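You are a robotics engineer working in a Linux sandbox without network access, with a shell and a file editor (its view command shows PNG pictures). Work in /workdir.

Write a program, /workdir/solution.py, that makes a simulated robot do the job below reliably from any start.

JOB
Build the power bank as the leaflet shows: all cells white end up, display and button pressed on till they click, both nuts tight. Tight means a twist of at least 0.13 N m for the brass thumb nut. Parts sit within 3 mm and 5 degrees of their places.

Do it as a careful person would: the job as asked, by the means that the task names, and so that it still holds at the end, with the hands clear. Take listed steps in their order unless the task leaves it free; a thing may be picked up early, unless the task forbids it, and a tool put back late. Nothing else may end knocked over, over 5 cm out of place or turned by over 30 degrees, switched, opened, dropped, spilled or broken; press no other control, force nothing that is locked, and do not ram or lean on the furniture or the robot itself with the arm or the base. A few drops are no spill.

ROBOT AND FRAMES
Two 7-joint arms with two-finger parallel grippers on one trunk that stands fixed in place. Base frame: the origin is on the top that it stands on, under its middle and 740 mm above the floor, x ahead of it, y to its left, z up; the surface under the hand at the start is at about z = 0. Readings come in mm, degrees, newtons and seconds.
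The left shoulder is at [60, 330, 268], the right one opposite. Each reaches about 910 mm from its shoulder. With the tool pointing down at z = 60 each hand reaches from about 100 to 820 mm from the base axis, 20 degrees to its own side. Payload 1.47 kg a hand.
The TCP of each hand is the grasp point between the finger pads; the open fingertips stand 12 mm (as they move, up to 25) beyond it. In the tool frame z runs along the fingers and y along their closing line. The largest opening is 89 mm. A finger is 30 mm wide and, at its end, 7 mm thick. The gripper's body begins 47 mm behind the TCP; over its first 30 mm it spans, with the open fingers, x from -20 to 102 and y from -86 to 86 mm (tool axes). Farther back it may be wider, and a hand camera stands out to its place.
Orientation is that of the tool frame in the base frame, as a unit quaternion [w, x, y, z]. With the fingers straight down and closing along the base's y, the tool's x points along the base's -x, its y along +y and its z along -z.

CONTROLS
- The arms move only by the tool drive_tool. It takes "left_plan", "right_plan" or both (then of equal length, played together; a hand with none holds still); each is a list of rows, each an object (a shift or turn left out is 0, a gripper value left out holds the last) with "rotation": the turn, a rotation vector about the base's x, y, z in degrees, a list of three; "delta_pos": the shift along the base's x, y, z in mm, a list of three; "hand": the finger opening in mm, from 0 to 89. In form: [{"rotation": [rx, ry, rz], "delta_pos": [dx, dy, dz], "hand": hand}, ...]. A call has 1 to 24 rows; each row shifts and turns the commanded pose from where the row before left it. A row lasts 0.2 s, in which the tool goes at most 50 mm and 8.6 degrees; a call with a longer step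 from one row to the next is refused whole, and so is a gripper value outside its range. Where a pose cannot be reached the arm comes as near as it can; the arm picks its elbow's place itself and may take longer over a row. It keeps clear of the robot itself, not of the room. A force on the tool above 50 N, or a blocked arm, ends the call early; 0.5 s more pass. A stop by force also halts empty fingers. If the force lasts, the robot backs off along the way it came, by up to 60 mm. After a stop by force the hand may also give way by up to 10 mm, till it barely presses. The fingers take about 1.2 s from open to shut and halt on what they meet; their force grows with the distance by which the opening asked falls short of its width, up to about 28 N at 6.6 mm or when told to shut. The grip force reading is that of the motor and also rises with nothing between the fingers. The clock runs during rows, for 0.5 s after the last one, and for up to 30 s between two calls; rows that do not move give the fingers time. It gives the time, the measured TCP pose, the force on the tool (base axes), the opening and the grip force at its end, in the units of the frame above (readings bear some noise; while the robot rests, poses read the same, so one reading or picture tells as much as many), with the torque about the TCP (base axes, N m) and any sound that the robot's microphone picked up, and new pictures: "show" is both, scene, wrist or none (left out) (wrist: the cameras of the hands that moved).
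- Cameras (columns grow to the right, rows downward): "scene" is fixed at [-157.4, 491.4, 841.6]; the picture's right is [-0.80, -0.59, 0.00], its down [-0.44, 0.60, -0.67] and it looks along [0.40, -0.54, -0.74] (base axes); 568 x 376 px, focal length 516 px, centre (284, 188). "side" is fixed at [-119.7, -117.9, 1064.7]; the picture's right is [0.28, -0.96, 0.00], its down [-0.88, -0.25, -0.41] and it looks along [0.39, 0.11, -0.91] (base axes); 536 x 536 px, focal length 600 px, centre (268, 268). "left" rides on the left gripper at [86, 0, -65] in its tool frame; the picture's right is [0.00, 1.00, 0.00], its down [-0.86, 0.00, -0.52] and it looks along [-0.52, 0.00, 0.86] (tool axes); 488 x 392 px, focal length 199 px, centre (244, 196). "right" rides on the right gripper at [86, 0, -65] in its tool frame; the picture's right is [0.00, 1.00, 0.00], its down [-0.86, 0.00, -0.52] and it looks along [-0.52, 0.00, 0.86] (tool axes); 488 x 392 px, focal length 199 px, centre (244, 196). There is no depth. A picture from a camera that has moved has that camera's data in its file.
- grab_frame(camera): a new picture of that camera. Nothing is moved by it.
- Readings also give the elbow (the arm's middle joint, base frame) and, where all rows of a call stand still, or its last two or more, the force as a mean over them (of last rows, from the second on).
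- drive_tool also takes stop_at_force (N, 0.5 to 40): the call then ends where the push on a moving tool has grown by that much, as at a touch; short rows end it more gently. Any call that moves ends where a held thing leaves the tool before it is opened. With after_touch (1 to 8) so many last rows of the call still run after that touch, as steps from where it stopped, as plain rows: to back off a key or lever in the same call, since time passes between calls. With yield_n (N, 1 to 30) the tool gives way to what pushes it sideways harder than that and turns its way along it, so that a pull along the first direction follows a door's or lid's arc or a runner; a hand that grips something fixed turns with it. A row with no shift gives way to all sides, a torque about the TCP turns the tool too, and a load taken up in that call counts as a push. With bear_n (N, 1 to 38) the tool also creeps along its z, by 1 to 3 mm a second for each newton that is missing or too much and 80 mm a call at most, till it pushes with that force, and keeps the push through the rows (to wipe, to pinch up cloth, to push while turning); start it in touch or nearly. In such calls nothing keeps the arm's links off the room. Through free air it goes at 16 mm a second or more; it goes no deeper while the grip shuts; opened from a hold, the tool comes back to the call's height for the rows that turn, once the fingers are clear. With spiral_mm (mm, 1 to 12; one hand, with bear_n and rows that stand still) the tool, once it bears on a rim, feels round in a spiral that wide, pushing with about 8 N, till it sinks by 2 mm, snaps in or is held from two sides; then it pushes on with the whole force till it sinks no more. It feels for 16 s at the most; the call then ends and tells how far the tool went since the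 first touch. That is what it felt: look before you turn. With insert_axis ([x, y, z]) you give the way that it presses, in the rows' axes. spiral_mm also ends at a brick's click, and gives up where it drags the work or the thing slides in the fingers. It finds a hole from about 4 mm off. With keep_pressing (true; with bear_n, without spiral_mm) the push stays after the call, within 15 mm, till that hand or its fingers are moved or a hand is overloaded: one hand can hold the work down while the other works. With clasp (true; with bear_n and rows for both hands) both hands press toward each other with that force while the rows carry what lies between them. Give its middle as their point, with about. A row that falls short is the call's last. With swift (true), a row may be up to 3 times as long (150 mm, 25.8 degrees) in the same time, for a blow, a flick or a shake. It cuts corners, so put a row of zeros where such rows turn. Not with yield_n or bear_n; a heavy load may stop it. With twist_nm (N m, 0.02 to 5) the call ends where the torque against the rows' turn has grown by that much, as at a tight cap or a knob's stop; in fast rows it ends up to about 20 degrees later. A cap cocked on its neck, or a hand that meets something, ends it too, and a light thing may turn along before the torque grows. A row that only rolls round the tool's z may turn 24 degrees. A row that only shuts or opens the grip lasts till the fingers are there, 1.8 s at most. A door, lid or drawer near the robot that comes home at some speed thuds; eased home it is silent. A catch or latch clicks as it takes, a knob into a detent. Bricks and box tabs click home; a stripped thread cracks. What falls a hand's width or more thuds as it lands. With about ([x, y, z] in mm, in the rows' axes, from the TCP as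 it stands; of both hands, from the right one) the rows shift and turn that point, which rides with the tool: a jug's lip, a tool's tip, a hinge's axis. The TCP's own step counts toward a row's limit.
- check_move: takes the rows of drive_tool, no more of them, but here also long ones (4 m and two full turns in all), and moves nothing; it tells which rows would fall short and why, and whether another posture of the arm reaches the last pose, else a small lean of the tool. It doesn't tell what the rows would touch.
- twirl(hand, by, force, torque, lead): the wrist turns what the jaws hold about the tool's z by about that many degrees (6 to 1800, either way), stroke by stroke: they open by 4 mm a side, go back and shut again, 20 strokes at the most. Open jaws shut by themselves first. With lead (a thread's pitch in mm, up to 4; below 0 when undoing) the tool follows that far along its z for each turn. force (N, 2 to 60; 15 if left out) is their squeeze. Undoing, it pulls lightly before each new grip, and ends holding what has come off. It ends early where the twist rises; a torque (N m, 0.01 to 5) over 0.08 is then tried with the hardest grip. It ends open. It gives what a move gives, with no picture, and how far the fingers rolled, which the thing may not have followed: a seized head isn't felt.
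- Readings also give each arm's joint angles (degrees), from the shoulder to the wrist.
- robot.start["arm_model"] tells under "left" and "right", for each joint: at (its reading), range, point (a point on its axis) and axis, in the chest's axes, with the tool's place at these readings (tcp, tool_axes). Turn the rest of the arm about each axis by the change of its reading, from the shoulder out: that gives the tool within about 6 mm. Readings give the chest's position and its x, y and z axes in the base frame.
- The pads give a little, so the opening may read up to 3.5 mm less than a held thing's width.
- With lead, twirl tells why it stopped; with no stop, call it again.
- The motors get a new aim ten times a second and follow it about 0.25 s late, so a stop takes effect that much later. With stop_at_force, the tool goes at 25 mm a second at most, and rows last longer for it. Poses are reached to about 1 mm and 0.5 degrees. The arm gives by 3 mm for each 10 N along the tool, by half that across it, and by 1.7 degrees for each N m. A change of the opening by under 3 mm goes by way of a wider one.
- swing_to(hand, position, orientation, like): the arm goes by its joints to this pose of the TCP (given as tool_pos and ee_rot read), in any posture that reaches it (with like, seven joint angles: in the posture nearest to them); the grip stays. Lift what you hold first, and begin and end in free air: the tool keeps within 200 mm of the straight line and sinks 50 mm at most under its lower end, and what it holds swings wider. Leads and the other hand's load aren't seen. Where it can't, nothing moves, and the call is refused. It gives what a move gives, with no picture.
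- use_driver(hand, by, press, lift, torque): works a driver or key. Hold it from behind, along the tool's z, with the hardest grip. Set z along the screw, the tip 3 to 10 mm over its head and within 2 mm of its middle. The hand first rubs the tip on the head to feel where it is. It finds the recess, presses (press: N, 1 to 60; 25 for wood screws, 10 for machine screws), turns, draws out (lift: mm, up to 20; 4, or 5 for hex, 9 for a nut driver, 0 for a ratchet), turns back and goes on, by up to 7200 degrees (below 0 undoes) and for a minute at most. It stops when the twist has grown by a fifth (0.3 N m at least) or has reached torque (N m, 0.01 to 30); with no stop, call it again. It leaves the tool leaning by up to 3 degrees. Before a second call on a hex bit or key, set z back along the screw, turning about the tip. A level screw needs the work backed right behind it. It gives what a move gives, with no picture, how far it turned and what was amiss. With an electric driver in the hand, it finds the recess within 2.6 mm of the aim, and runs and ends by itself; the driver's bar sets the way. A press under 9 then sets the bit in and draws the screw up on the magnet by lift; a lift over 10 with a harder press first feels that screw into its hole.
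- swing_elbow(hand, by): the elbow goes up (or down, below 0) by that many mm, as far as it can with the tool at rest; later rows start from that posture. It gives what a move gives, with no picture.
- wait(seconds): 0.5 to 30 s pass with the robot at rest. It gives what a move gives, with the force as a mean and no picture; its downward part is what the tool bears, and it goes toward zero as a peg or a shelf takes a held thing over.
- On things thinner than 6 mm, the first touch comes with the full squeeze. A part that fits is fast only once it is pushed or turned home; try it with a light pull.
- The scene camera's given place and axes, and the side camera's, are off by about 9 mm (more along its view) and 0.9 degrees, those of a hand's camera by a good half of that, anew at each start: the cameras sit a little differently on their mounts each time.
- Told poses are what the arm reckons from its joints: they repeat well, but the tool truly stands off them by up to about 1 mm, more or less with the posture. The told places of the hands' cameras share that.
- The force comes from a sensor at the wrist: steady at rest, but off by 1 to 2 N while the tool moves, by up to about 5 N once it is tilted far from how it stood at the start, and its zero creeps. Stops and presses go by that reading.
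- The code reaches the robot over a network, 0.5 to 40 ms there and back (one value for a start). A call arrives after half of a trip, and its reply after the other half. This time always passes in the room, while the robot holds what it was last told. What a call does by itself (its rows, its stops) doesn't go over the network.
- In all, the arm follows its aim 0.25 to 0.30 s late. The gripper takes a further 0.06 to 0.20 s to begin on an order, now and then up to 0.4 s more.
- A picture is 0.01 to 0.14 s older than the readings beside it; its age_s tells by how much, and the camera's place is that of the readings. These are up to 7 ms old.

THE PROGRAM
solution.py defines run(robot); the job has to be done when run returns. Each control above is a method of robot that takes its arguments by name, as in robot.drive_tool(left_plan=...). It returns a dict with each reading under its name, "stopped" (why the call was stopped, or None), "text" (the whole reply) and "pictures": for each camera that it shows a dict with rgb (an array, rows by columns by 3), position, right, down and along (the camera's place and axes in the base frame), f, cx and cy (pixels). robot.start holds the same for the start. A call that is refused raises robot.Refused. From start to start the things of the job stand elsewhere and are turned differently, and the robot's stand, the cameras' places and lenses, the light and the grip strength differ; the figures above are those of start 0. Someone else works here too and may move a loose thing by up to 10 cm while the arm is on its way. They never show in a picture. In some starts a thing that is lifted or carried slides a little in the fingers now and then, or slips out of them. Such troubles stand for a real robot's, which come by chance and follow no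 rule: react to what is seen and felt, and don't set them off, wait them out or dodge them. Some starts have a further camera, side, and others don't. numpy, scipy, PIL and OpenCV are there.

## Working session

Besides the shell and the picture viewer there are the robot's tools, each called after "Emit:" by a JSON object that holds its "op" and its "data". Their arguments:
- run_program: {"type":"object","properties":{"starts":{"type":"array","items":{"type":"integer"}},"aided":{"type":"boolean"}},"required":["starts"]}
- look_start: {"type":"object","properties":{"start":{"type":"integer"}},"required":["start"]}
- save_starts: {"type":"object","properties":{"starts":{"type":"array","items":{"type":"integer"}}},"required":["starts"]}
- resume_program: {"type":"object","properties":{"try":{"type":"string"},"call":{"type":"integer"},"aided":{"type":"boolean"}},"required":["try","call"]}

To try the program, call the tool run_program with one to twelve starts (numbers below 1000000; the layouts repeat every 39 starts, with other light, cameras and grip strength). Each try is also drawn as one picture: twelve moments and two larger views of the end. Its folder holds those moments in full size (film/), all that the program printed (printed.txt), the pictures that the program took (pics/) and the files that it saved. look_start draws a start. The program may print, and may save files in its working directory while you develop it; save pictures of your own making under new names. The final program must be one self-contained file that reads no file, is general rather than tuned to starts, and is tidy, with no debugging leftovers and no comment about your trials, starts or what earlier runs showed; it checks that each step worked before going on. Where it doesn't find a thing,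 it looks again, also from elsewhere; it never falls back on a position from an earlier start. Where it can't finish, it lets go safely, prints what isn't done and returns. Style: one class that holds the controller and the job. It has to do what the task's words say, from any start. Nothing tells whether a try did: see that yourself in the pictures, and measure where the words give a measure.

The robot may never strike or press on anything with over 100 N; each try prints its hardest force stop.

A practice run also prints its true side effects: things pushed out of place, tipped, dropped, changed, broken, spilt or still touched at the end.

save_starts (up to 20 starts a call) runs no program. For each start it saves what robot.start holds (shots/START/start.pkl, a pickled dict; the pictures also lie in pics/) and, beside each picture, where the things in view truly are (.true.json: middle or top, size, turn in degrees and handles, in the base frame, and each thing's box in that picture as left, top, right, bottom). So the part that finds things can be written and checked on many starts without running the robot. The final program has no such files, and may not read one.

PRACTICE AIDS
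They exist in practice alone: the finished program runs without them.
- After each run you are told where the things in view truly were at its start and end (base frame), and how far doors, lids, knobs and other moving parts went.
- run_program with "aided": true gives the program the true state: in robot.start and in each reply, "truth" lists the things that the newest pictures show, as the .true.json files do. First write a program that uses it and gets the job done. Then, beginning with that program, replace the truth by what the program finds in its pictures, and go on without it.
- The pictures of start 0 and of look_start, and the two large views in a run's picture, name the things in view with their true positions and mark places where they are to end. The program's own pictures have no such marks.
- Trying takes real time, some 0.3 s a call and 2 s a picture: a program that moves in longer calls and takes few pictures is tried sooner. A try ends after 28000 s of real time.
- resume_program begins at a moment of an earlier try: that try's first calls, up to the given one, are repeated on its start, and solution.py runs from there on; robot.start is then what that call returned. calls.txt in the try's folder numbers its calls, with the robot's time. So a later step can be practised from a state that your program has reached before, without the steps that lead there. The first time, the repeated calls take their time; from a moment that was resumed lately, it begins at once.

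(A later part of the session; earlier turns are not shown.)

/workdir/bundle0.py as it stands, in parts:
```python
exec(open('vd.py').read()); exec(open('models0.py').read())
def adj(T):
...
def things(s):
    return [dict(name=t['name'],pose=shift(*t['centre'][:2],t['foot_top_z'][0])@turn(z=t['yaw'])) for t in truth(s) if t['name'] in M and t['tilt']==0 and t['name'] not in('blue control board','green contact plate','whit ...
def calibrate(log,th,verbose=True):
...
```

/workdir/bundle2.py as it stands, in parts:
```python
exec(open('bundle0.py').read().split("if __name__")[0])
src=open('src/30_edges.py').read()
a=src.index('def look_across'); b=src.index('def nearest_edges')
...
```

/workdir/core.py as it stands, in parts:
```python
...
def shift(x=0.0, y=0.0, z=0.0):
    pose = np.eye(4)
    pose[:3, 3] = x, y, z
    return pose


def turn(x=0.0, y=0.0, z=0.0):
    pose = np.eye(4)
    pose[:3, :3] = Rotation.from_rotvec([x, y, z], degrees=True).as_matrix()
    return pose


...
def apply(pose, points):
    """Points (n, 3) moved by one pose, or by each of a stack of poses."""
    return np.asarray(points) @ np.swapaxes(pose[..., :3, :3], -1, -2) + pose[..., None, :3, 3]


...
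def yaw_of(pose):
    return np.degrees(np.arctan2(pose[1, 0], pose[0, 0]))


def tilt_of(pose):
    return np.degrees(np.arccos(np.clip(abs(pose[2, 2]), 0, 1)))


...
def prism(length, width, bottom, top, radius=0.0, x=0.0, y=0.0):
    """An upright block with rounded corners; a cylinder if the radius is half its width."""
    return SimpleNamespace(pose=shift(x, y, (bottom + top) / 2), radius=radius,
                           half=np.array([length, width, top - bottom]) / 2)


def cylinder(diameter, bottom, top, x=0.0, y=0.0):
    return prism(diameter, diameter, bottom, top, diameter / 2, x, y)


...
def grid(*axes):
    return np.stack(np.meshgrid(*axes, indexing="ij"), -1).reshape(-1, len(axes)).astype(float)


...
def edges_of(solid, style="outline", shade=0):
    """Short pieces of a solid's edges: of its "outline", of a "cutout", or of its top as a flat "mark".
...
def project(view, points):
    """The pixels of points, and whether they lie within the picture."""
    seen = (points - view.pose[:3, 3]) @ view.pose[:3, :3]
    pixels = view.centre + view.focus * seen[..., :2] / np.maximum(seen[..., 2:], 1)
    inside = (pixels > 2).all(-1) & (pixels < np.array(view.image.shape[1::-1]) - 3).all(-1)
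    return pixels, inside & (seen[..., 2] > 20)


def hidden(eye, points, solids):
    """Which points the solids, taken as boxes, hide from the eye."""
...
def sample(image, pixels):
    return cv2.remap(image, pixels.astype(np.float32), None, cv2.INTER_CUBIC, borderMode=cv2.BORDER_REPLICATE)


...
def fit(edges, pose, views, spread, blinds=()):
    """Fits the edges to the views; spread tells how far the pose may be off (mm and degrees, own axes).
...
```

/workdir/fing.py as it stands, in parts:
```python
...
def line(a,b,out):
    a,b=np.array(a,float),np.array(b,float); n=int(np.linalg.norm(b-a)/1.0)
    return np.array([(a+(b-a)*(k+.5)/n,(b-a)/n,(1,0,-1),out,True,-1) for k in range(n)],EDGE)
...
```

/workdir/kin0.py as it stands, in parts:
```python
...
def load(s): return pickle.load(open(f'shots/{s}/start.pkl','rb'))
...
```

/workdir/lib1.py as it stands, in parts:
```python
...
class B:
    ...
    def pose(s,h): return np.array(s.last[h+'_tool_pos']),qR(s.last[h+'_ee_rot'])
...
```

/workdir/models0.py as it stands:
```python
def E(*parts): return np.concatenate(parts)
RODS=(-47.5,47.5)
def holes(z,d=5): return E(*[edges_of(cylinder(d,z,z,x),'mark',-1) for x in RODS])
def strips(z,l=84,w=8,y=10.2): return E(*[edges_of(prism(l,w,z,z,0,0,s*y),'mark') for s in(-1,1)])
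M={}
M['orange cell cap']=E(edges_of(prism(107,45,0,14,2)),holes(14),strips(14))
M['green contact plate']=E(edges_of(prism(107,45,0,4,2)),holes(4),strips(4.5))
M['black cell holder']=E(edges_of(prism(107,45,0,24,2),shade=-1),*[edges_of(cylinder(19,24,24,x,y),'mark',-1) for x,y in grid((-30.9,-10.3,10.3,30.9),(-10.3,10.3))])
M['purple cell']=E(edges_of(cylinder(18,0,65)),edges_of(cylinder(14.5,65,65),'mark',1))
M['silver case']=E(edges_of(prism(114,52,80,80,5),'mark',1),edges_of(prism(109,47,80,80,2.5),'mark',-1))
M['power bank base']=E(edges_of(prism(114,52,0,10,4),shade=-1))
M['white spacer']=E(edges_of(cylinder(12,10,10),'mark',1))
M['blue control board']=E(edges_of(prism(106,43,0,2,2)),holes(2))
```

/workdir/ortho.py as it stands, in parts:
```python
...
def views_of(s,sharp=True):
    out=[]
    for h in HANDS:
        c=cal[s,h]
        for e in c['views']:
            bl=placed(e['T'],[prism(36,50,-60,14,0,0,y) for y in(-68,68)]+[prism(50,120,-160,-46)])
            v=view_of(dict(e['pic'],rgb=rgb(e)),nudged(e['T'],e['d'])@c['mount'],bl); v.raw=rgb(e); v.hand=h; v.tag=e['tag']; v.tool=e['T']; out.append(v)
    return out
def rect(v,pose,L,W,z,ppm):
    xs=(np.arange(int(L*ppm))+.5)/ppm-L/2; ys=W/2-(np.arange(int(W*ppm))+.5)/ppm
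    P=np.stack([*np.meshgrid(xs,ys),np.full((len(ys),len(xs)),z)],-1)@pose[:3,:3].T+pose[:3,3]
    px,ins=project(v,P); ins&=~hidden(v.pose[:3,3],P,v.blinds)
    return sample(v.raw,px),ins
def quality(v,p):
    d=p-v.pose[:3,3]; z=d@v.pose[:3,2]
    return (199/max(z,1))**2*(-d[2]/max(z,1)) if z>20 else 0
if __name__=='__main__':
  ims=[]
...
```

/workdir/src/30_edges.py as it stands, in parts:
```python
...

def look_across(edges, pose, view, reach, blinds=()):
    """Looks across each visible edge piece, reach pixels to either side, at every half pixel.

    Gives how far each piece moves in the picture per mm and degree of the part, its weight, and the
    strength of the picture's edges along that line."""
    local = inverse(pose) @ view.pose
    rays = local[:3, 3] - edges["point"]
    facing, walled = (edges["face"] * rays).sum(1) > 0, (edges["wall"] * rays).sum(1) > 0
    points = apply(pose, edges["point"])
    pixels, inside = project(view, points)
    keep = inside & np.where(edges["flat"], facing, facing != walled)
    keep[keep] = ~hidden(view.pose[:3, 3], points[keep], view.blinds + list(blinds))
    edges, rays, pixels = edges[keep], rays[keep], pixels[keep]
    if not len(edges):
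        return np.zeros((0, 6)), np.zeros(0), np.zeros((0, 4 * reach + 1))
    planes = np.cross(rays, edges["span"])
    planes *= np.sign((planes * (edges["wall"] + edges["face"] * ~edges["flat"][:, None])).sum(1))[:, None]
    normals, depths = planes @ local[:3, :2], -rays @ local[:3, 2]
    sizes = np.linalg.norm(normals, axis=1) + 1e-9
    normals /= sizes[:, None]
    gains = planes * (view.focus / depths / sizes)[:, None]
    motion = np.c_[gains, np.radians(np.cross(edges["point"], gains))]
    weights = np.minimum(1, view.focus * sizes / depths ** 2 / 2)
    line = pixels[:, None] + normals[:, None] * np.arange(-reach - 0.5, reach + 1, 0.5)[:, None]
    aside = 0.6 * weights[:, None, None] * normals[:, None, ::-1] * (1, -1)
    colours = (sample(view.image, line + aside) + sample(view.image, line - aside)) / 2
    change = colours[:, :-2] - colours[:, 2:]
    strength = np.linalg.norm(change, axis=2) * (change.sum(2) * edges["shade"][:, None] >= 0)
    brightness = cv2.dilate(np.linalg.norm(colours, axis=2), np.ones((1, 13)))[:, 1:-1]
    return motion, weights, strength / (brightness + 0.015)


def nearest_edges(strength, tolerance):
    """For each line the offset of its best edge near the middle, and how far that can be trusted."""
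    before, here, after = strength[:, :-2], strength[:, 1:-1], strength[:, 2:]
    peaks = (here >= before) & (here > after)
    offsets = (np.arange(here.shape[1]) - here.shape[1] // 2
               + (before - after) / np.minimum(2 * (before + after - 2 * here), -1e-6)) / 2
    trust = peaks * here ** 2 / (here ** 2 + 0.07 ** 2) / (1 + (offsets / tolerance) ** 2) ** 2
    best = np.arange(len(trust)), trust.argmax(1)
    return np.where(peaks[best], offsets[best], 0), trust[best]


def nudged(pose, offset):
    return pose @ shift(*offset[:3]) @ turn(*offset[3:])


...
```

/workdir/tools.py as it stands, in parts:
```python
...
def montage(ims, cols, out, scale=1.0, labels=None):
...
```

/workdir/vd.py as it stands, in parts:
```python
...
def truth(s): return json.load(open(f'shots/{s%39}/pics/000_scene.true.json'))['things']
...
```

View /workdir/v/a.png

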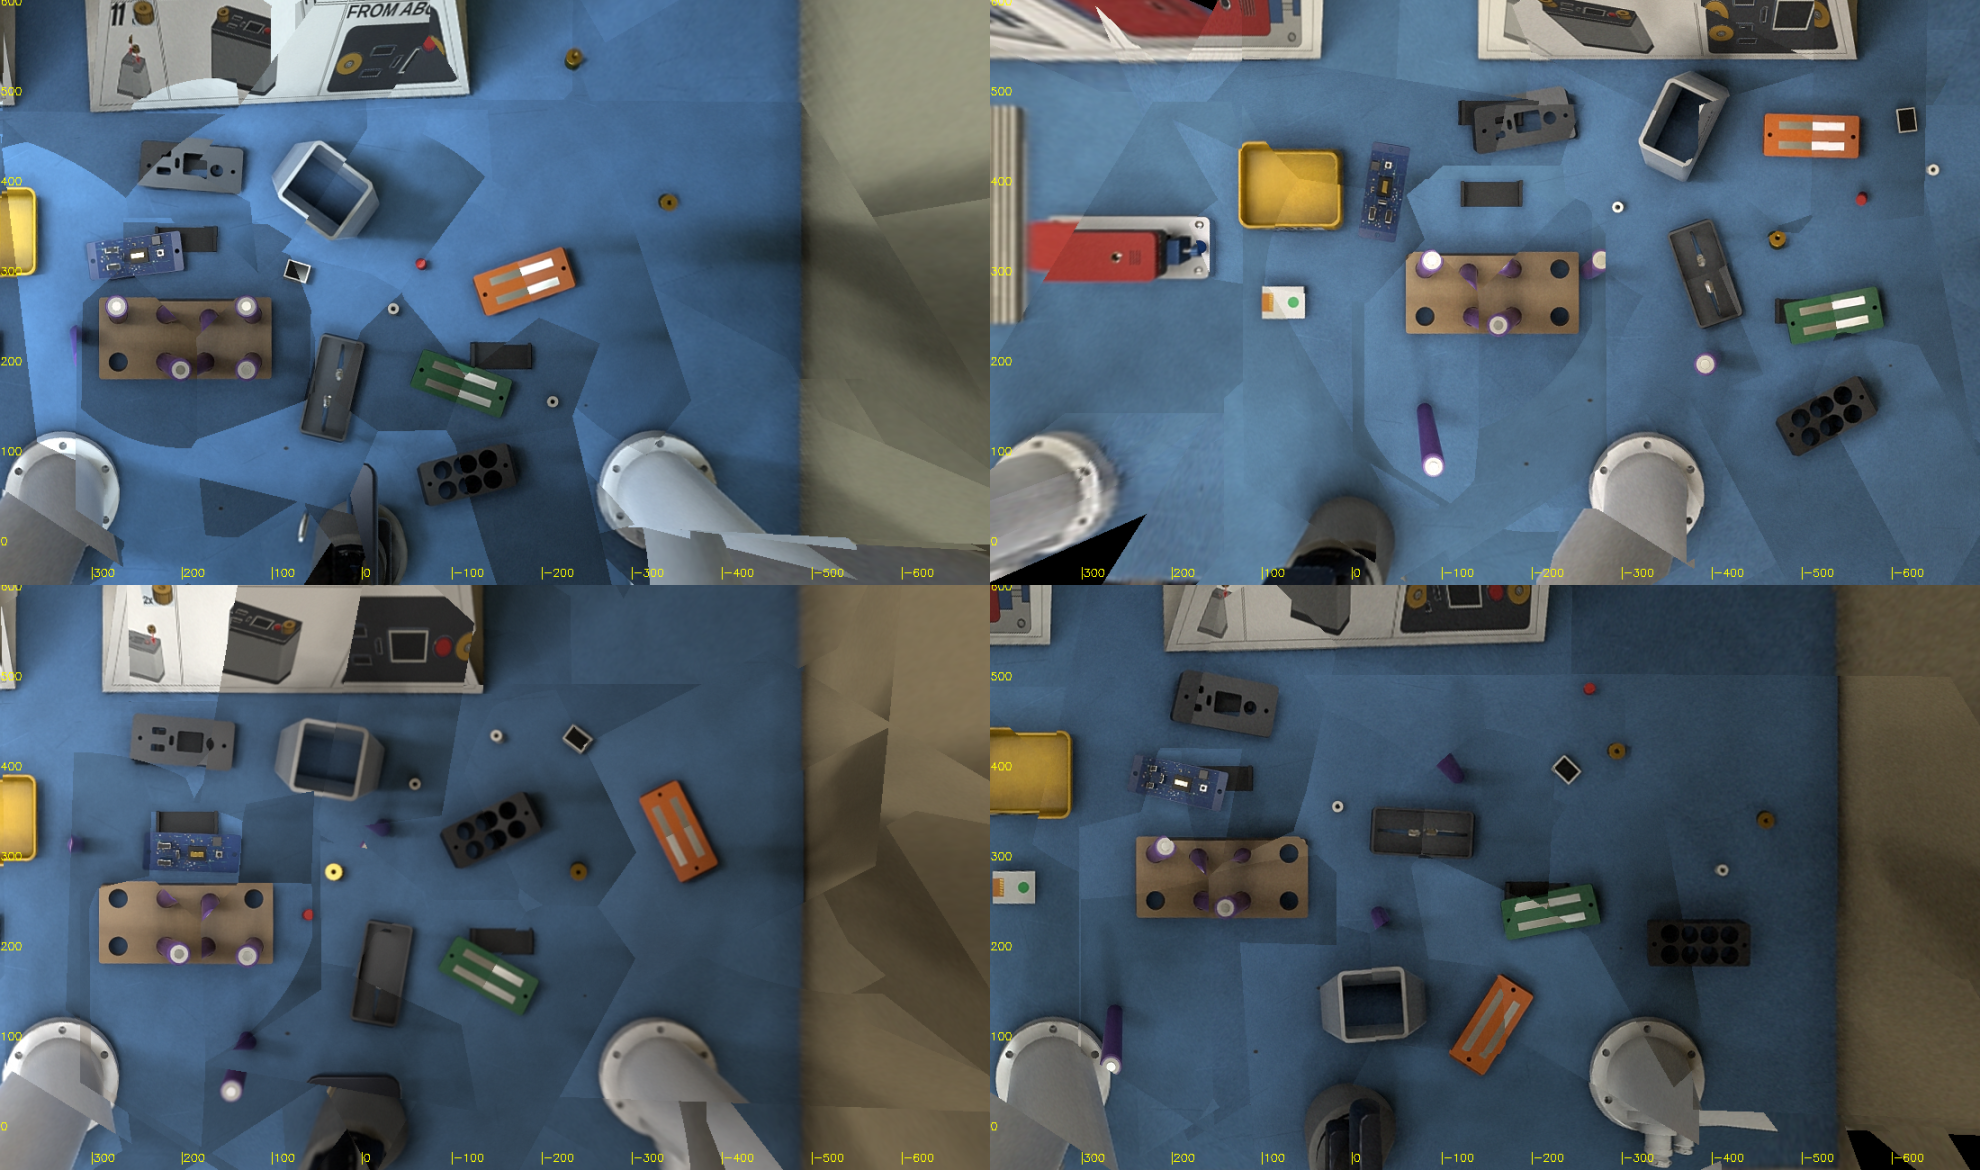

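```bash
cd /workdir && export OMP_NUM_THREADS=1 OPENBLAS_NUM_THREADS=1; cat > parts1.py <<'E'
exec(open('ortho.py').read().split("if __name__")[0]); exec(open('models0.py').read())
M['lid']=E(edges_of(prism(114,52,0,5,5),shade=-1),holes(5),edges_of(prism(26,22,5,5,1,5),'mark'),edges_of(cylinder(13,5,5,29.4),'mark'))
ST={s:views_of(s) for s in (1,2,5,9)}
def near_views(V,p,n=5): return sorted([v for v in V if project(v,p[None])[1][0] and not hidden(v.pose[:3,3],p[None],v.blinds)[0]],key=lambda v:-quality(v,p))[:n]
def avg(V,pose,L,W,z,ppm):
    acc=0;ws=0
    for v in V:
        a,ins=rect(v,pose,L,W,z,ppm); w=ins*quality(v,pose[:3,3])**2; acc=acc+a*w[...,None]; ws=ws+w
    return (acc/(ws[...,None]+1e-9))[...,::-1]
def ruler(im,L,W,ppm,g=.7):
    im=np.ascontiguousarray((255*(np.clip(im,0,255)/255)**g).astype(np.uint8))
    for x in range(-int(L/20)*10,int(L/2)+1,10): u=int((x+L/2)*ppm); cv2.line(im,(u,0),(u,8 if x else 16),(0,255,255))
    for y in range(-int(W/20)*10,int(W/2)+1,10): u=int((W/2-y)*ppm); cv2.line(im,(0,u),(8 if y else 16,u),(0,255,255))
    return im
if __name__=='__main__':
  ims=[]; poses={}
  for name,z in (('green contact plate',4),('black cell holder',24),('orange cell cap',14),('blue control board',2),('power bank base',10),('silver case',80),('lid',5)):
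    for s in (1,2,9):
        if name=='lid': p=shift(*{1:(421,187,0),2:(472,-194,4),9:(474,139,4)}[s])@turn(z={1:-95,2:-82,9:-102}[s]); tl=5
        else:
            t=[t for t in truth(s) if t['name']==name][0]; tl=t['tilt']
            p=shift(*t['centre'][:2],t['centre'][2]-t['size'][2]/2)@turn(z=t['yaw'])
        V=near_views(ST[s],p[:3,3])
        for k in range(3): p,sup,n=fit(M[name],p,V,(2,2,2 if tl else .05,6 if tl else .05,3 if tl else .05,2))
        print(name,s,p[:3,3],yaw_of(p).round(1),tilt_of(p).round(1),tl,round(sup,2)); poses[name,s]=p
        ims.append(ruler(avg(V[:3],p,130,60,z,5),130,60,5))
  pickle.dump(poses,open('poses1.pkl','wb'))
  montage(ims,3,'v/a.png')
E
python3 parts1.py
```

```text
green contact plate 1 [ 178.8  -114.08    4.01] -109.5 8.1 11 0.56
green contact plate 2 [ 254.42 -537.88    8.71] -78.9 0.0 0 0.61
green contact plate 9 [ 241.87 -222.7     8.05] -79.5 10.4 13 0.65
black cell holder 1 [  77.49 -119.95    0.35] 104.0 0.1 0 0.62
black cell holder 2 [ 142.66 -529.74    0.07] -61.7 0.1 0 0.77
black cell holder 9 [ 210.22 -383.6     0.  ] -90.0 0.1 0 0.72
orange cell cap 1 [ 291.85 -181.44   -0.  ] -71.2 0.0 0 0.61
orange cell cap 2 [ 454.   -512.83   -0.04] -91.5 0.0 0 0.64
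orange cell cap 9 [ 116.17 -156.64    0.02] -32.5 0.0 0 0.64
blue control board 1 [320.46 249.44   5.59] -83.4 6.6 6 0.53
blue control board 2 [391.89 -37.59  -0.05] -9.3 0.0 0 0.55
blue control board 9 [385.46 191.4    6.61] -102.2 6.7 6 0.69
power bank base 1 [173.71  27.66   0.01] -13.0 0.0 0 0.5
power bank base 2 [ 301.44 -396.9    -0.05] 19.2 0.0 0 0.47
power bank base 9 [330.01 -81.16   0.04] -93.0 0.0 0 0.57
silver case 1 [393.33  38.51  -0.08] 53.7 0.1 0 0.71
silver case 2 [ 464.87 -373.82   -0.1 ] 154.4 0.0 0 0.8
silver case 9 [138.7  -25.8    0.06] 93.9 0.0 0 0.82
lid 1 [417.24 185.39   0.34] -93.9 5.6 5 0.25
lid 2 [ 468.56 -192.62    9.11] -80.6 14.3 5 0.39
lid 9 [469.93 140.05  11.1 ] -98.9 12.8 5 0.56
```

View /workdir/v/a.png

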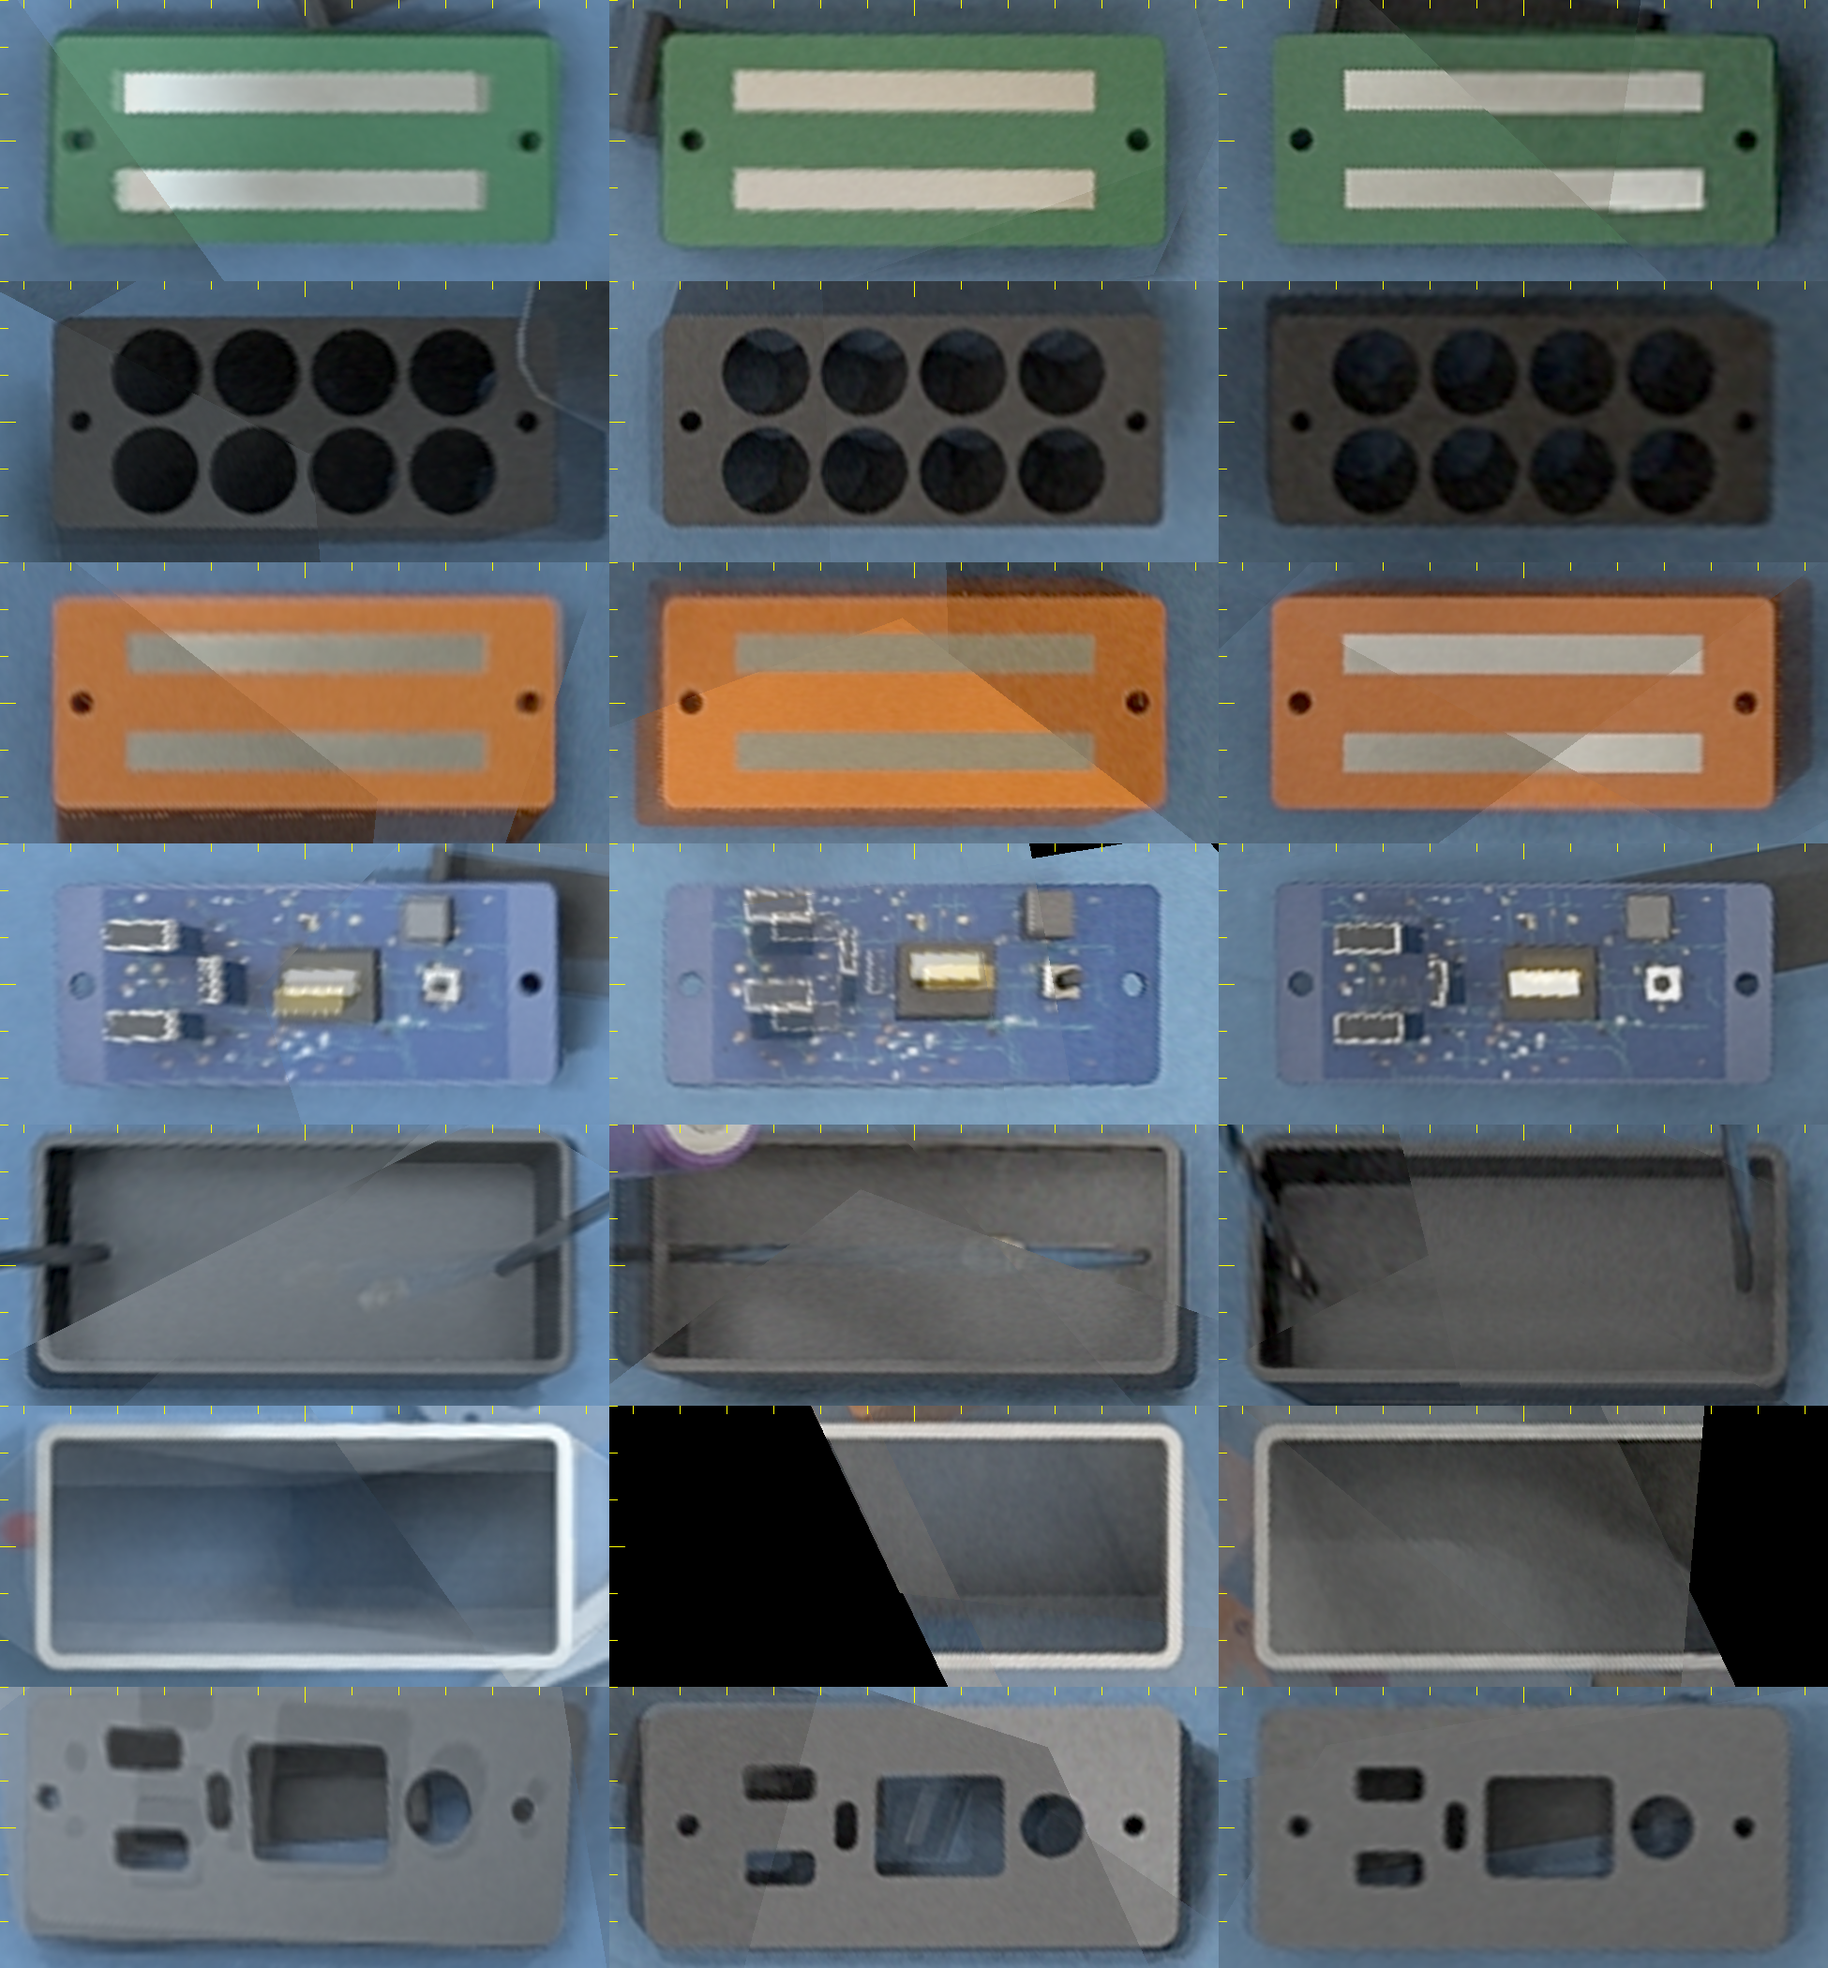

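```bash
cd /workdir && export OMP_NUM_THREADS=1 OPENBLAS_NUM_THREADS=1; cat > dims.py <<'E'
exec(open('parts1.py').read().split("if __name__")[0])
# group: [style, shade, L, W, r, z0, z1, places, free]
def build(g):
    st,sh,L,W,r,z0,z1,places=g[:8]
    r=min(L,W)/2 if r is None else r
    return E(*[edges_of(prism(L,W,z0 if st!='mark' else z1,z1,r,x,y),st,sh) for x,y in places])
def refine(G,items,rounds=5,tol=1.0):
    """items: list of [pose, views, spread]"""
    for it in range(rounds):
        N=6*len(items)+6*len(G); H=np.zeros((N,N)); b=np.zeros(N); sup={k:[0,1e-9] for k in G}
        for gi,(name,g) in enumerate(G.items()):
            for (x,y) in g[7]:
                ed=build(g[:7]+[[(x,y)]])
                D=np.zeros((len(ed),3,6)); rel=ed['point']-(x,y,0)
                D[:,0,0]=rel[:,0]/g[2]; D[:,1,1 if g[4] is not None or g[2]!=g[3] else 0]=rel[:,1]/g[3]
                t=(ed['point'][:,2]-g[5])/max(g[6]-g[5],1e-6) if g[0]!='mark' else np.ones(len(ed))
                D[:,2,2]=1-t; D[:,2,3]=t
                sym=len(g[7])>1
                D[:,0,4]=(np.sign(x) if sym and len({p[0] for p in g[7]})>1 else 1)*(abs(x)/max(abs(p[0]) for p in g[7]) if x else 1); D[:,1,5]=np.sign(y)
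                for k,(pose,V,sp) in enumerate(items):
                    for v in V:
                        J,w,S,keep=look3(ed,pose,v,3)
                        if not len(w): continue
                        r,tr=nearest_edges(S,tol*(1.5 if it<2 else 1)); sup[name][0]+=(w*tr).sum(); sup[name][1]+=w.sum(); w=w*tr
                        A=np.zeros((len(J),N)); A[:,6*k:6*k+6]=J; A[:,6*len(items)+6*gi:][:,:6]=np.einsum('ni,nij->nj',J[:,:3],D[keep])
                        H+=(A.T*w)@A; b+=(A.T*w)@r
        sp=np.r_[np.concatenate([i[2] for i in items]),np.concatenate([[2 if c in g[8] else 1e-4 for c in 'LW01xy'] for g in G.values()])]
        d=np.linalg.solve(H+np.diag(sp**-2.),b)
        for k,i in enumerate(items): i[0]=nudged(i[0],d[6*k:6*k+6])
        for gi,g in enumerate(G.values()):
            e=d[6*len(items)+6*gi:][:6]; rnd=g[4] is None and g[2]==g[3]
            g[2]+=e[0]; g[3]=g[2] if rnd else g[3]+e[1]; g[5]+=e[2]; g[6]+=e[3]; mx=max(abs(p[0]) for p in g[7]); many=len({p[0] for p in g[7]})>1
            g[7]=[(x+e[4]*((x/mx) if many else 1),y+e[5]*np.sign(y)) for x,y in g[7]]
    for name,g in G.items(): print('   %-8s L %.2f W %.2f z %.2f..%.2f at %s sup %.2f'%(name,g[2],g[3],g[5],g[6],np.array(g[7][-1]),sup[name][0]/sup[name][1]))
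src=open('src/30_edges.py').read(); a=src.index('def look_across'); b_=src.index('def nearest_edges')
exec(src[a:b_].replace('def look_across','def look3').replace("4 * reach + 1))\n","4 * reach + 1)),keep\n").replace("+ 0.015)\n","+ 0.015),keep\n"))
HO=[(-47.5,0),(47.5,0)]; O=[(0,0)]
GS={
'green contact plate':dict(body=['outline',0,107,45,2.5,0,4,O,'LW1'],holes=['mark',-1,4.8,4.8,None,4,4,HO,'Lx1'],strips=['mark',0,76,8.5,0,4.5,4.5,[(0,-10.5),(0,10.5)],'LW1y']),
'orange cell cap':dict(body=['outline',0,107,45,2.5,0,14,O,'LW01'],top=['mark',0,107,45,2.5,14,14,O,'LW1'],holes=['mark',-1,4.8,4.8,None,14,14,HO,'Lx1'],strips=['mark',0,76,8.5,0,14,14,[(0,-10.5),(0,10.5)],'LW1y']),
'black cell holder':dict(body=['outline',-1,107,45,2.5,0,24,O,'LW01'],holes=['mark',-1,4.8,4.8,None,24,24,HO,'Lx1'],bores=['mark',-1,18.8,18.8,None,24,24,[tuple(p) for p in grid((-31.5,-10.5,10.5,31.5),(-10.5,10.5))],'Lxy1']),
'power bank base':dict(body=['outline',-1,114,52,4,0,10,O,'LW01'],inner=['mark',-1,108,46,2,10,10,O,'LW1'],rods=['outline',0,4,4,None,20,90,HO,'Lx'],tips=['outline',1,4,4,None,99,108,HO,'Lx1']),
'silver case':dict(body=['outline',0,114,52,4,0,80,O,'LW01'],top=['mark',1,114,52,4,80,80,O,'LW1'],inner=['mark',-1,108,46,2,80,80,O,'LW1']),
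'blue control board':dict(body=['outline',0,106,43,3,0,2,O,'LW1'],holes=['mark',0,4.8,4.8,None,2,2,HO,'Lx'],usb=['mark',1,14.5,7,0,14,14,[(-28.7,-9),(-28.7,9)],'LW1xy'],gold=['mark',1,14,6,0,10,10,[(5.5,0)],'LW1x'],block=['outline',-1,20,15,0,2,6,[(5.5,0)],'LW1x'],switch=['mark',1,7,7.01,0,6,6,[(29.5,0)],'LW1x'],coil=['mark',0,10,10.01,0,6,6,[(26,14)],'LW1xy']),
'lid':dict(body=['outline',0,114,52,4,0,5,O,'LW1'],holes=['mark',-1,4.8,4.8,None,5,5,HO,'Lx'],window=['mark',0,28,22,2,5,5,[(5.5,0)],'LWx1'],button=['mark',0,13.5,13.5,None,5,5,[(29.5,0)],'Lx'],small=['mark',-1,5,10.5,2.4,5,5,[(-14.5,0)],'LWx'],usb=['mark',0,15,7.5,2,5,5,[(-28.7,-9),(-28.7,9)],'LWxy']),
'purple cell':dict(body=['outline',0,18,18,None,22,65,O,'L1'],disc=['mark',1,14.5,14.5,None,65,65,O,'L1']),
'white spacer':dict(body=['outline',0,12,12,None,0,10,O,'L1'],top=['mark',1,12,12,None,10,10,O,'L1'],hole=['mark',-1,5,5,None,10,10,O,'L1']),
'nut':dict(body=['outline',0,18,18,None,0,10,O,'L01'],top=['mark',0,18,18,None,10,10,O,'L1'],hole=['mark',-1,4,4,None,10,10,O,'L1']),
'button':dict(body=['outline',0,11.5,11.5,None,0,10,O,'L01'],top=['mark',0,11.5,11.5,None,10,10,O,'L1']),
'display':dict(body=['outline',0,26,20.5,0.5,0,8,O,'LW01'],top=['mark',1,26,20.5,0.5,8,8,O,'LW1'],glass=['mark',-1,22,17,0,8,8,O,'LW1']),
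'rack':dict(body=['outline',0,90,190,2,0,20,O,'LW1'],top=['mark',0,90,190,2,20,20,O,'LW1'],holes=['mark',-1,19.5,19.5,None,20,20,[(-25,-75),(25,-75),(-25,75),(25,75)],'L1xy']),
'stand':dict(body=['outline',-1,28,68,0,0,3,O,'LW1'])}
MAN={'lid':{1:[(419,187,9,-93)],2:[(468.5,-192.6,9,-80.6)],9:[(470,140,11,-99)],5:[(432,196,9,-92)]},
'nut':{1:[(381,-343,0,0),(541,-238,0,0)],5:[(286,30,0,0),(286,-242,0,0)],9:[(421,-296,0,0),(344,-462,0,0)],2:[(339,-474,0,0)]},
'button':{1:[(312,-68,0,0)],5:[(239,58,0,0)],9:[(491,-267,0,0)],2:[(384,-569,0,0)]},
'display':{1:[(304,70,0,-100)],5:[(435,-241,0,-128)],9:[(401,-240,0,-133)],2:[(472,-618,0,8)]},
'rack':{1:[(230,193,0,0)],5:[(230,193,0,0)],9:[(280,142,0,0)],2:[(280,-158,0,0)]},
'stand':{2:[(390,-158,0,0)],5:[(210,-158,0,0)],1:[(210,-158,0,0)]}}
if __name__=='__main__':
  out={}
  for name in sys.argv[1:] or GS:
    name=[k for k in GS if name in k][0]; G=GS[name]; items=[]
    for s in (1,2,5,9):
        if name in MAN: L=[(shift(*m[:3])@turn(z=m[3]),5 if name=='lid' else 0) for m in MAN[name].get(s,[])]
        else: L=[(shift(*t['centre'][:2],t['centre'][2]-t['size'][2]/2 if t['tilt'] or t['foot_top_z'][0] else 0)@turn(z=t['yaw']),t['tilt']+(t['foot_top_z'][0]>0)) for t in truth(s) if t['name']==name]
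        for p,tl in L[:3]:
            V=[v for v in near_views([v for v in ST[s] if v.hand=='right' or name in('lid','rack','blue control board')],p[:3,3],7)]
            if len(V)<3: continue
            sp=np.array((2,2,2 if tl else .01,6 if tl else .01,3 if tl else .01,2.)); ed=E(*[build(g) for g in G.values()])
            best=max((fit(ed,p@turn(x=a),V,sp) for a in((-10,0,10) if tl else (0,))),key=lambda r:r[1]); p,sup,n=fit(ed,best[0],V,sp)
            items.append([p,V,sp]); out.setdefault(name,[]).append(items[-1]); items[-1].append((s,round(sup,2)))
    print(name,[i[3] for i in items]); sup=[i.pop() for i in items]; refine(G,items)
    if len(items)<=5: print('     ',[(np.round(i[0][:3,3],1).tolist(),int(tilt_of(i[0]))) for i in items])
    pickle.dump([(s[0],i[0]) for s,i in zip(sup,items)],open('v/pose_%s.pkl'%name.split()[-1],'wb'))
E
time python3 dims.py | sed 's/np.float64//g'
```

```text
Traceback (most recent call last):
  File "/workdir/dims.py", line 1, in <module>
    exec(open('parts1.py').read().split("if __name__")[0])
    ~~~~^^^^^^^^^^^^^^^^^^^^^^^^^^^^^^^^^^^^^^^^^^^^^^^^^^
  File "<string>", line 1
    exec(open('ortho.py').read().split("
                                       ^
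SyntaxError: unterminated string literal (detected at line 1)

real	0m0.061s
user	0m0.044s
sys	0m0.013s
```

```bash
cd /workdir && export OMP_NUM_THREADS=1 OPENBLAS_NUM_THREADS=1; sed -i '1s/.*/exec(open("parts1.py").read().rsplit("if __name"+"__",1)[0])/' dims.py; time python3 dims.py | sed 's/np.float64//g'
```

```text
green contact plate [(1, (0.78)), (2, (0.76)), (5, (0.68)), (9, (0.73))]
   body     L 106.80 W 44.77 z -0.00..5.34 at [-0.  0.] sup 0.66
   holes    L 4.87 W 4.87 z 4.00..5.13 at [47.55  0.  ] sup 0.91
   strips   L 76.32 W 8.24 z 4.50..5.32 at [ 0.   10.51] sup 0.92
      [([179.4, -114.4, 4.1], 11), ([254.4, -537.9, 7.9], 0), ([171.4, -143.4, 5.3], 13), ([242.0, -222.6, 6.7], 12)]
orange cell cap [(1, (0.85)), (2, (0.77)), (5, (0.72)), (9, (0.8))]
   body     L 106.87 W 44.67 z -0.37..14.15 at [-0.  0.] sup 0.80
   top      L 106.92 W 44.91 z 14.00..13.94 at [-0.  0.] sup 0.91
   holes    L 4.89 W 4.89 z 14.00..14.03 at [47.53  0.  ] sup 0.91
   strips   L 76.11 W 8.07 z 14.00..14.24 at [ 0.  10.5] sup 0.83
      [([292.3, -182.7, -0.0], 0), ([454.0, -512.8, -0.0], 0), ([331.1, -353.8, 0.0], 0), ([116.1, -156.6, -0.0], 0)]
black cell holder [(1, (0.87)), (2, (0.87)), (5, (0.75)), (9, (0.78))]
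   body     L 106.94 W 45.05 z 0.19..24.05 at [0. 0.] sup 0.83
   holes    L 4.70 W 4.70 z 24.00..24.06 at [47.5  0. ] sup 0.85
   bores    L 18.94 W 18.94 z 24.00..24.11 at [31.52 10.5 ] sup 0.86
      [([77.5, -120.5, -0.0], 0), ([142.7, -529.7, 0.0], 0), ([332.5, -145.9, 0.0], 0), ([210.2, -383.6, -0.0], 0)]
power bank base [(1, (0.48)), (2, (0.46)), (5, (0.41)), (9, (0.46))]
   body     L 114.24 W 52.53 z 0.73..11.31 at [0. 0.] sup 0.59
   inner    L 108.57 W 46.57 z 10.00..12.01 at [-0.  0.] sup 0.72
   rods     L 3.83 W 3.83 z 20.00..90.00 at [47.54  0.  ] sup 0.65
   tips     L 3.94 W 3.94 z 99.00..106.63 at [47.95  0.  ] sup 0.45
      [([174.1, 29.9, 0.0], 0), ([300.7, -394.8, 0.0], 0), ([173.3, -24.0, 0.0], 0), ([329.7, -80.5, 0.0], 0)]
silver case [(1, (0.83)), (2, (0.8)), (5, (0.77)), (9, (0.81))]
   body     L 113.86 W 51.79 z -0.04..80.19 at [-0.  0.] sup 0.79
   top      L 114.11 W 51.97 z 80.00..79.99 at [0. 0.] sup 0.91
   inner    L 108.52 W 46.40 z 80.00..79.94 at [-0.  0.] sup 0.93
      [([393.3, 38.5, 0.0], 0), ([464.8, -373.8, -0.0], 0), ([410.9, 34.3, -0.0], 0), ([138.6, -25.8, 0.0], 0)]
blue control board [(1, (0.5)), (2, (0.54)), (5, (0.57)), (9, (0.59))]
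   body     L 105.75 W 42.83 z 0.00..1.92 at [-0.  0.] sup 0.67
   holes    L 5.11 W 5.11 z 2.00..2.00 at [47.56  0.  ] sup 0.70
   usb      L 13.87 W 6.44 z 14.00..14.16 at [-27.87   9.01] sup 0.69
   gold     L 14.02 W 5.08 z 10.00..8.40 at [6.1 0. ] sup 0.80
   block    L 20.33 W 16.12 z 2.00..4.82 at [6.12 0.  ] sup 0.65
   switch   L 7.09 W 6.97 z 6.00..4.31 at [30.09  0.  ] sup 0.76
   coil     L 9.11 W 8.89 z 6.00..5.23 at [26.99 14.03] sup 0.68
      [([320.5, 249.2, 5.6], 6), ([391.7, -37.6, 0.0], 0), ([307.5, 187.3, 4.5], 11), ([385.5, 191.4, 6.5], 6)]
lid [(1, (0.53)), (2, (0.64)), (5, (0.6)), (9, (0.69))]
   body     L 114.58 W 52.76 z -0.00..4.56 at [0. 0.] sup 0.56
   holes    L 4.65 W 4.65 z 5.00..5.00 at [47.52  0.  ] sup 0.80
   window   L 27.87 W 21.83 z 5.00..5.12 at [5.98 0.  ] sup 0.81
   button   L 13.83 W 13.83 z 5.00..5.00 at [29.97  0.  ] sup 0.81
   small    L 5.05 W 10.69 z 5.00..5.00 at [-14.05   0.  ] sup 0.85
   usb      L 14.92 W 7.61 z 5.00..5.00 at [-28.13   8.99] sup 0.83
      [([419.0, 187.6, 10.8], 12), ([468.8, -192.1, 8.7], 12), ([430.2, 196.8, 11.1], 0), ([470.1, 140.5, 10.9], 12)]
purple cell [(1, (0.55)), (1, (0.53)), (1, (0.53)), (2, (0.53)), (2, (0.48)), (2, (0.49)), (5, (0.52)), (5, (0.5)), (5, (0.41)), (9, (0.55)), (9, (0.48)), (9, (0.48))]
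   body     L 18.14 W 18.14 z 22.00..62.90 at [-0.  0.] sup 0.51
   disc     L 13.92 W 13.92 z 65.00..64.99 at [0. 0.] sup 0.88
white spacer [(1, (0.77)), (1, (0.76)), (2, (0.75)), (2, (0.74)), (5, (0.75)), (5, (0.66)), (9, (0.75)), (9, (0.81))]
   body     L 11.51 W 11.51 z 0.00..10.42 at [-0.  0.] sup 0.70
   top      L 11.99 W 11.99 z 10.00..9.96 at [0. 0.] sup 0.90
   hole     L 5.15 W 5.15 z 10.00..9.65 at [0. 0.] sup 0.84
nut [(1, (0.74)), (1, (0.73)), (2, (0.76)), (5, (0.69)), (5, (0.72)), (9, (0.75)), (9, (0.72))]
   body     L 17.92 W 17.92 z 0.32..9.98 at [0. 0.] sup 0.81
   top      L 18.03 W 18.03 z 10.00..9.74 at [0. 0.] sup 0.83
   hole     L 5.01 W 5.01 z 10.00..9.34 at [-0.  0.] sup 0.76
button [(1, (0.63)), (2, (0.5)), (5, (0.5)), (9, (0.62))]
   body     L 11.49 W 11.49 z -0.01..11.15 at [0. 0.] sup 0.72
   top      L 10.92 W 10.92 z 10.00..11.32 at [-0.  0.] sup 0.71
      [([311.5, -67.9, -0.0], 0), ([384.5, -568.5, 0.0], 0), ([238.1, 58.8, 0.0], 0), ([489.1, -265.9, -0.0], 0)]
display [(1, (0.51)), (2, (0.59)), (5, (0.49)), (9, (0.6))]
   body     L 25.82 W 19.90 z 0.30..10.39 at [-0.  0.] sup 0.69
   top      L 26.51 W 20.40 z 8.00..9.57 at [-0.  0.] sup 0.84
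   glass    L 22.50 W 16.53 z 8.00..9.72 at [0. 0.] sup 0.86
      [([303.1, 69.2, 0.0], 0), ([471.1, -618.1, -0.0], 0), ([433.6, -241.5, 0.0], 0), ([400.0, -240.5, 0.0], 0)]
rack [(1, (0.25)), (2, (0.29)), (5, (0.24)), (9, (0.28))]
   body     L 90.13 W 190.51 z 0.00..15.95 at [0. 0.] sup 0.50
   top      L 89.94 W 190.47 z 20.00..16.08 at [-0.  0.] sup 0.54
   holes    L 19.18 W 19.18 z 20.00..18.20 at [25.21 74.79] sup 0.27
      [([227.5, 193.1, 0.0], 0), ([277.8, -157.5, -0.0], 0), ([231.5, 192.6, -0.0], 0), ([282.1, 142.8, -0.0], 0)]
stand [(1, (0.54)), (2, (0.61)), (5, (0.47))]
   body     L 27.77 W 69.99 z 0.00..1.76 at [-0.  0.] sup 0.73
      [([210.1, -157.8, 0.0], 0), ([389.7, -157.4, 0.0], 0), ([209.7, -157.6, 0.0], 0)]
real	0m24.521s
user	0m23.077s
sys	0m0.823s
```

```bash
cd /workdir && export OMP_NUM_THREADS=1 OPENBLAS_NUM_THREADS=1; cat > cols.py <<'E'
exec(open("parts1.py").read().rsplit("if __name"+"__",1)[0])
ring=lambda r,z:[(r*np.cos(a),r*np.sin(a),z) for a in np.arange(0,6.2,.8)]
PR={'plate':([(x,y,5) for x in(-42,-20,0,20,42) for y in(-19,0,19)],(0,200,0)),'cap':([(x,y,14) for x in(-42,-20,0,20,42) for y in(-19,0,19)],(0,128,255)),
'holder':([(x,y,24) for x in(-46,46) for y in(-14,14)]+[(10.5,10.5,24),(-10.5,-10.5,24)],(60,60,60)),'base':([(x,y,5) for x in(-30,0,30) for y in(-10,10)],(120,120,120)),
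'case':([(x,y,80) for x in(-40,0,40) for y in(-24.6,24.6)],(255,255,200)),'board':([(x,y,2) for x in(-47,-20,0,40,47) for y in(-17,17)],(255,60,0)),
'lid':([(x,y,5) for x in(-47,-20,0,20,47) for y in(-20,20)],(170,170,120)),'cell':([(0,0,z) for z in(30,36,42)],(200,0,160)),'spacer':(ring(4.2,10),(255,255,255)),
'nut':(ring(6,10),(0,230,255)),'button':(ring(2,11),(0,0,255)),'rack':([(x,y,16) for x in(-41,41) for y in(-90,-50,0,50,90)],(60,100,150))}
def feats(lin): 
    L=np.log(lin+0.002); return np.stack([L[...,0]-L[...,1],L[...,2]-L[...,1],L.mean(-1)],-1)
A=np.zeros((900,900,3),np.uint8)+20; B=A.copy(); rows={}
def plot(f,c):
    for u,v,l in f:
        cv2.circle(A,(int(250+u*150),int(200-v*150)),1,c,-1); cv2.circle(B,(int(250+(u-v)*110),int(450-l*130)),1,c,-1)
for s,V in ST.items():
    tabs=[]
    for v in V:
        F=feats(v.image); P=np.c_[grid(np.arange(120,480,12),np.arange(-480,300,12)),np.zeros(30*65)]
        px,ins=project(v,P); ins&=~hidden(v.pose[:3,3],P,v.blinds)&(np.linalg.norm(P-v.pose[:3,3],axis=1)<400)
        f=F[px[ins,1].astype(int),px[ins,0].astype(int)]
        if len(f)<50: continue
        t=np.median(f,0); ok=np.linalg.norm(f[:,:2]-t[:2],axis=1)<.25; t=np.median(f[ok],0); tabs.append(t); plot((f-t)[ok][::12],(255,170,90))
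        for name,(pts,c) in PR.items():
            for s2,pose in pickle.load(open('v/pose_%s.pkl'%name,'rb')):
                if s2!=s: continue
                P=apply(pose,pts); px,ins=project(v,P); ins&=~hidden(v.pose[:3,3],P,v.blinds)&(np.linalg.norm(P-v.pose[:3,3],axis=1)<370)
                if ins.any(): f=sample(F,px[None,ins])[0]-t; plot(f,c); rows.setdefault(name,[]).extend(f)
    print(s,'table',np.median(tabs,0),np.std(tabs,0))
for k,f in rows.items(): print(k.ljust(7),len(f),*np.percentile(f,(10,50,90),axis=0).T)
for k in range(-3,5):
    cv2.putText(A,str(k),(250+k*150,895),0,.5,(255,255,255)); cv2.putText(A,str(k),(0,200-k*150),0,.5,(255,255,255)); cv2.putText(B,str(k),(250+k*110,895),0,.5,(255,255,255)); cv2.putText(B,str(k),(0,450-k*130),0,.5,(255,255,255))
montage([A,B],2,'v/a.png')
E
python3 cols.py
```

```text
1 table [-0.91  0.71 -1.91] [0.07 0.04 0.36]
2 table [-0.7   0.52 -2.  ] [0.01 0.02 0.13]
5 table [-0.7   0.55 -2.47] [0.02 0.03 0.29]
9 table [-0.72  0.53 -2.75] [0.01 0.01 0.19]
case    229 [0.71 0.74 0.79] [-0.69 -0.6  -0.56] [1.03 1.42 1.68]
board   493 [0.05 0.26 0.5 ] [-0.04  0.22  0.43] [-1.12 -0.49  0.08]
lid     436 [0.68 0.71 0.75] [-0.59 -0.55 -0.51] [-0.83 -0.46  0.12]
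cell    472 [0.99 1.43 1.56] [-0.14  0.62  0.8 ] [-1.79 -1.13  0.84]
rack    529 [0.77 1.08 1.21] [-1.23 -0.97 -0.2 ] [-0.54  0.08  0.61]
plate   617 [-0.66 -0.46 -0.14] [-1.55 -1.4  -1.17] [-1.33 -0.74 -0.31]
base    306 [0.66 0.72 0.77] [-0.62 -0.56 -0.51] [-1.88 -0.97 -0.37]
spacer  681 [0.73 0.77 0.83] [-0.73 -0.68 -0.6 ] [1.01 1.56 1.93]
cap     530 [2.02 2.2  2.31] [-2.83 -2.43 -1.71] [-0.84 -0.3   0.21]
holder  172 [0.67 0.77 0.86] [-0.75 -0.62 -0.5 ] [-3.8  -2.08 -0.93]
button  393 [2.44 3.36 3.73] [-1.11 -0.82 -0.59] [-1.2  -0.57  0.36]
nut     416 [1.16 1.41 1.53] [-3.25 -2.65 -1.83] [-1.26 -0.72  1.13]
```

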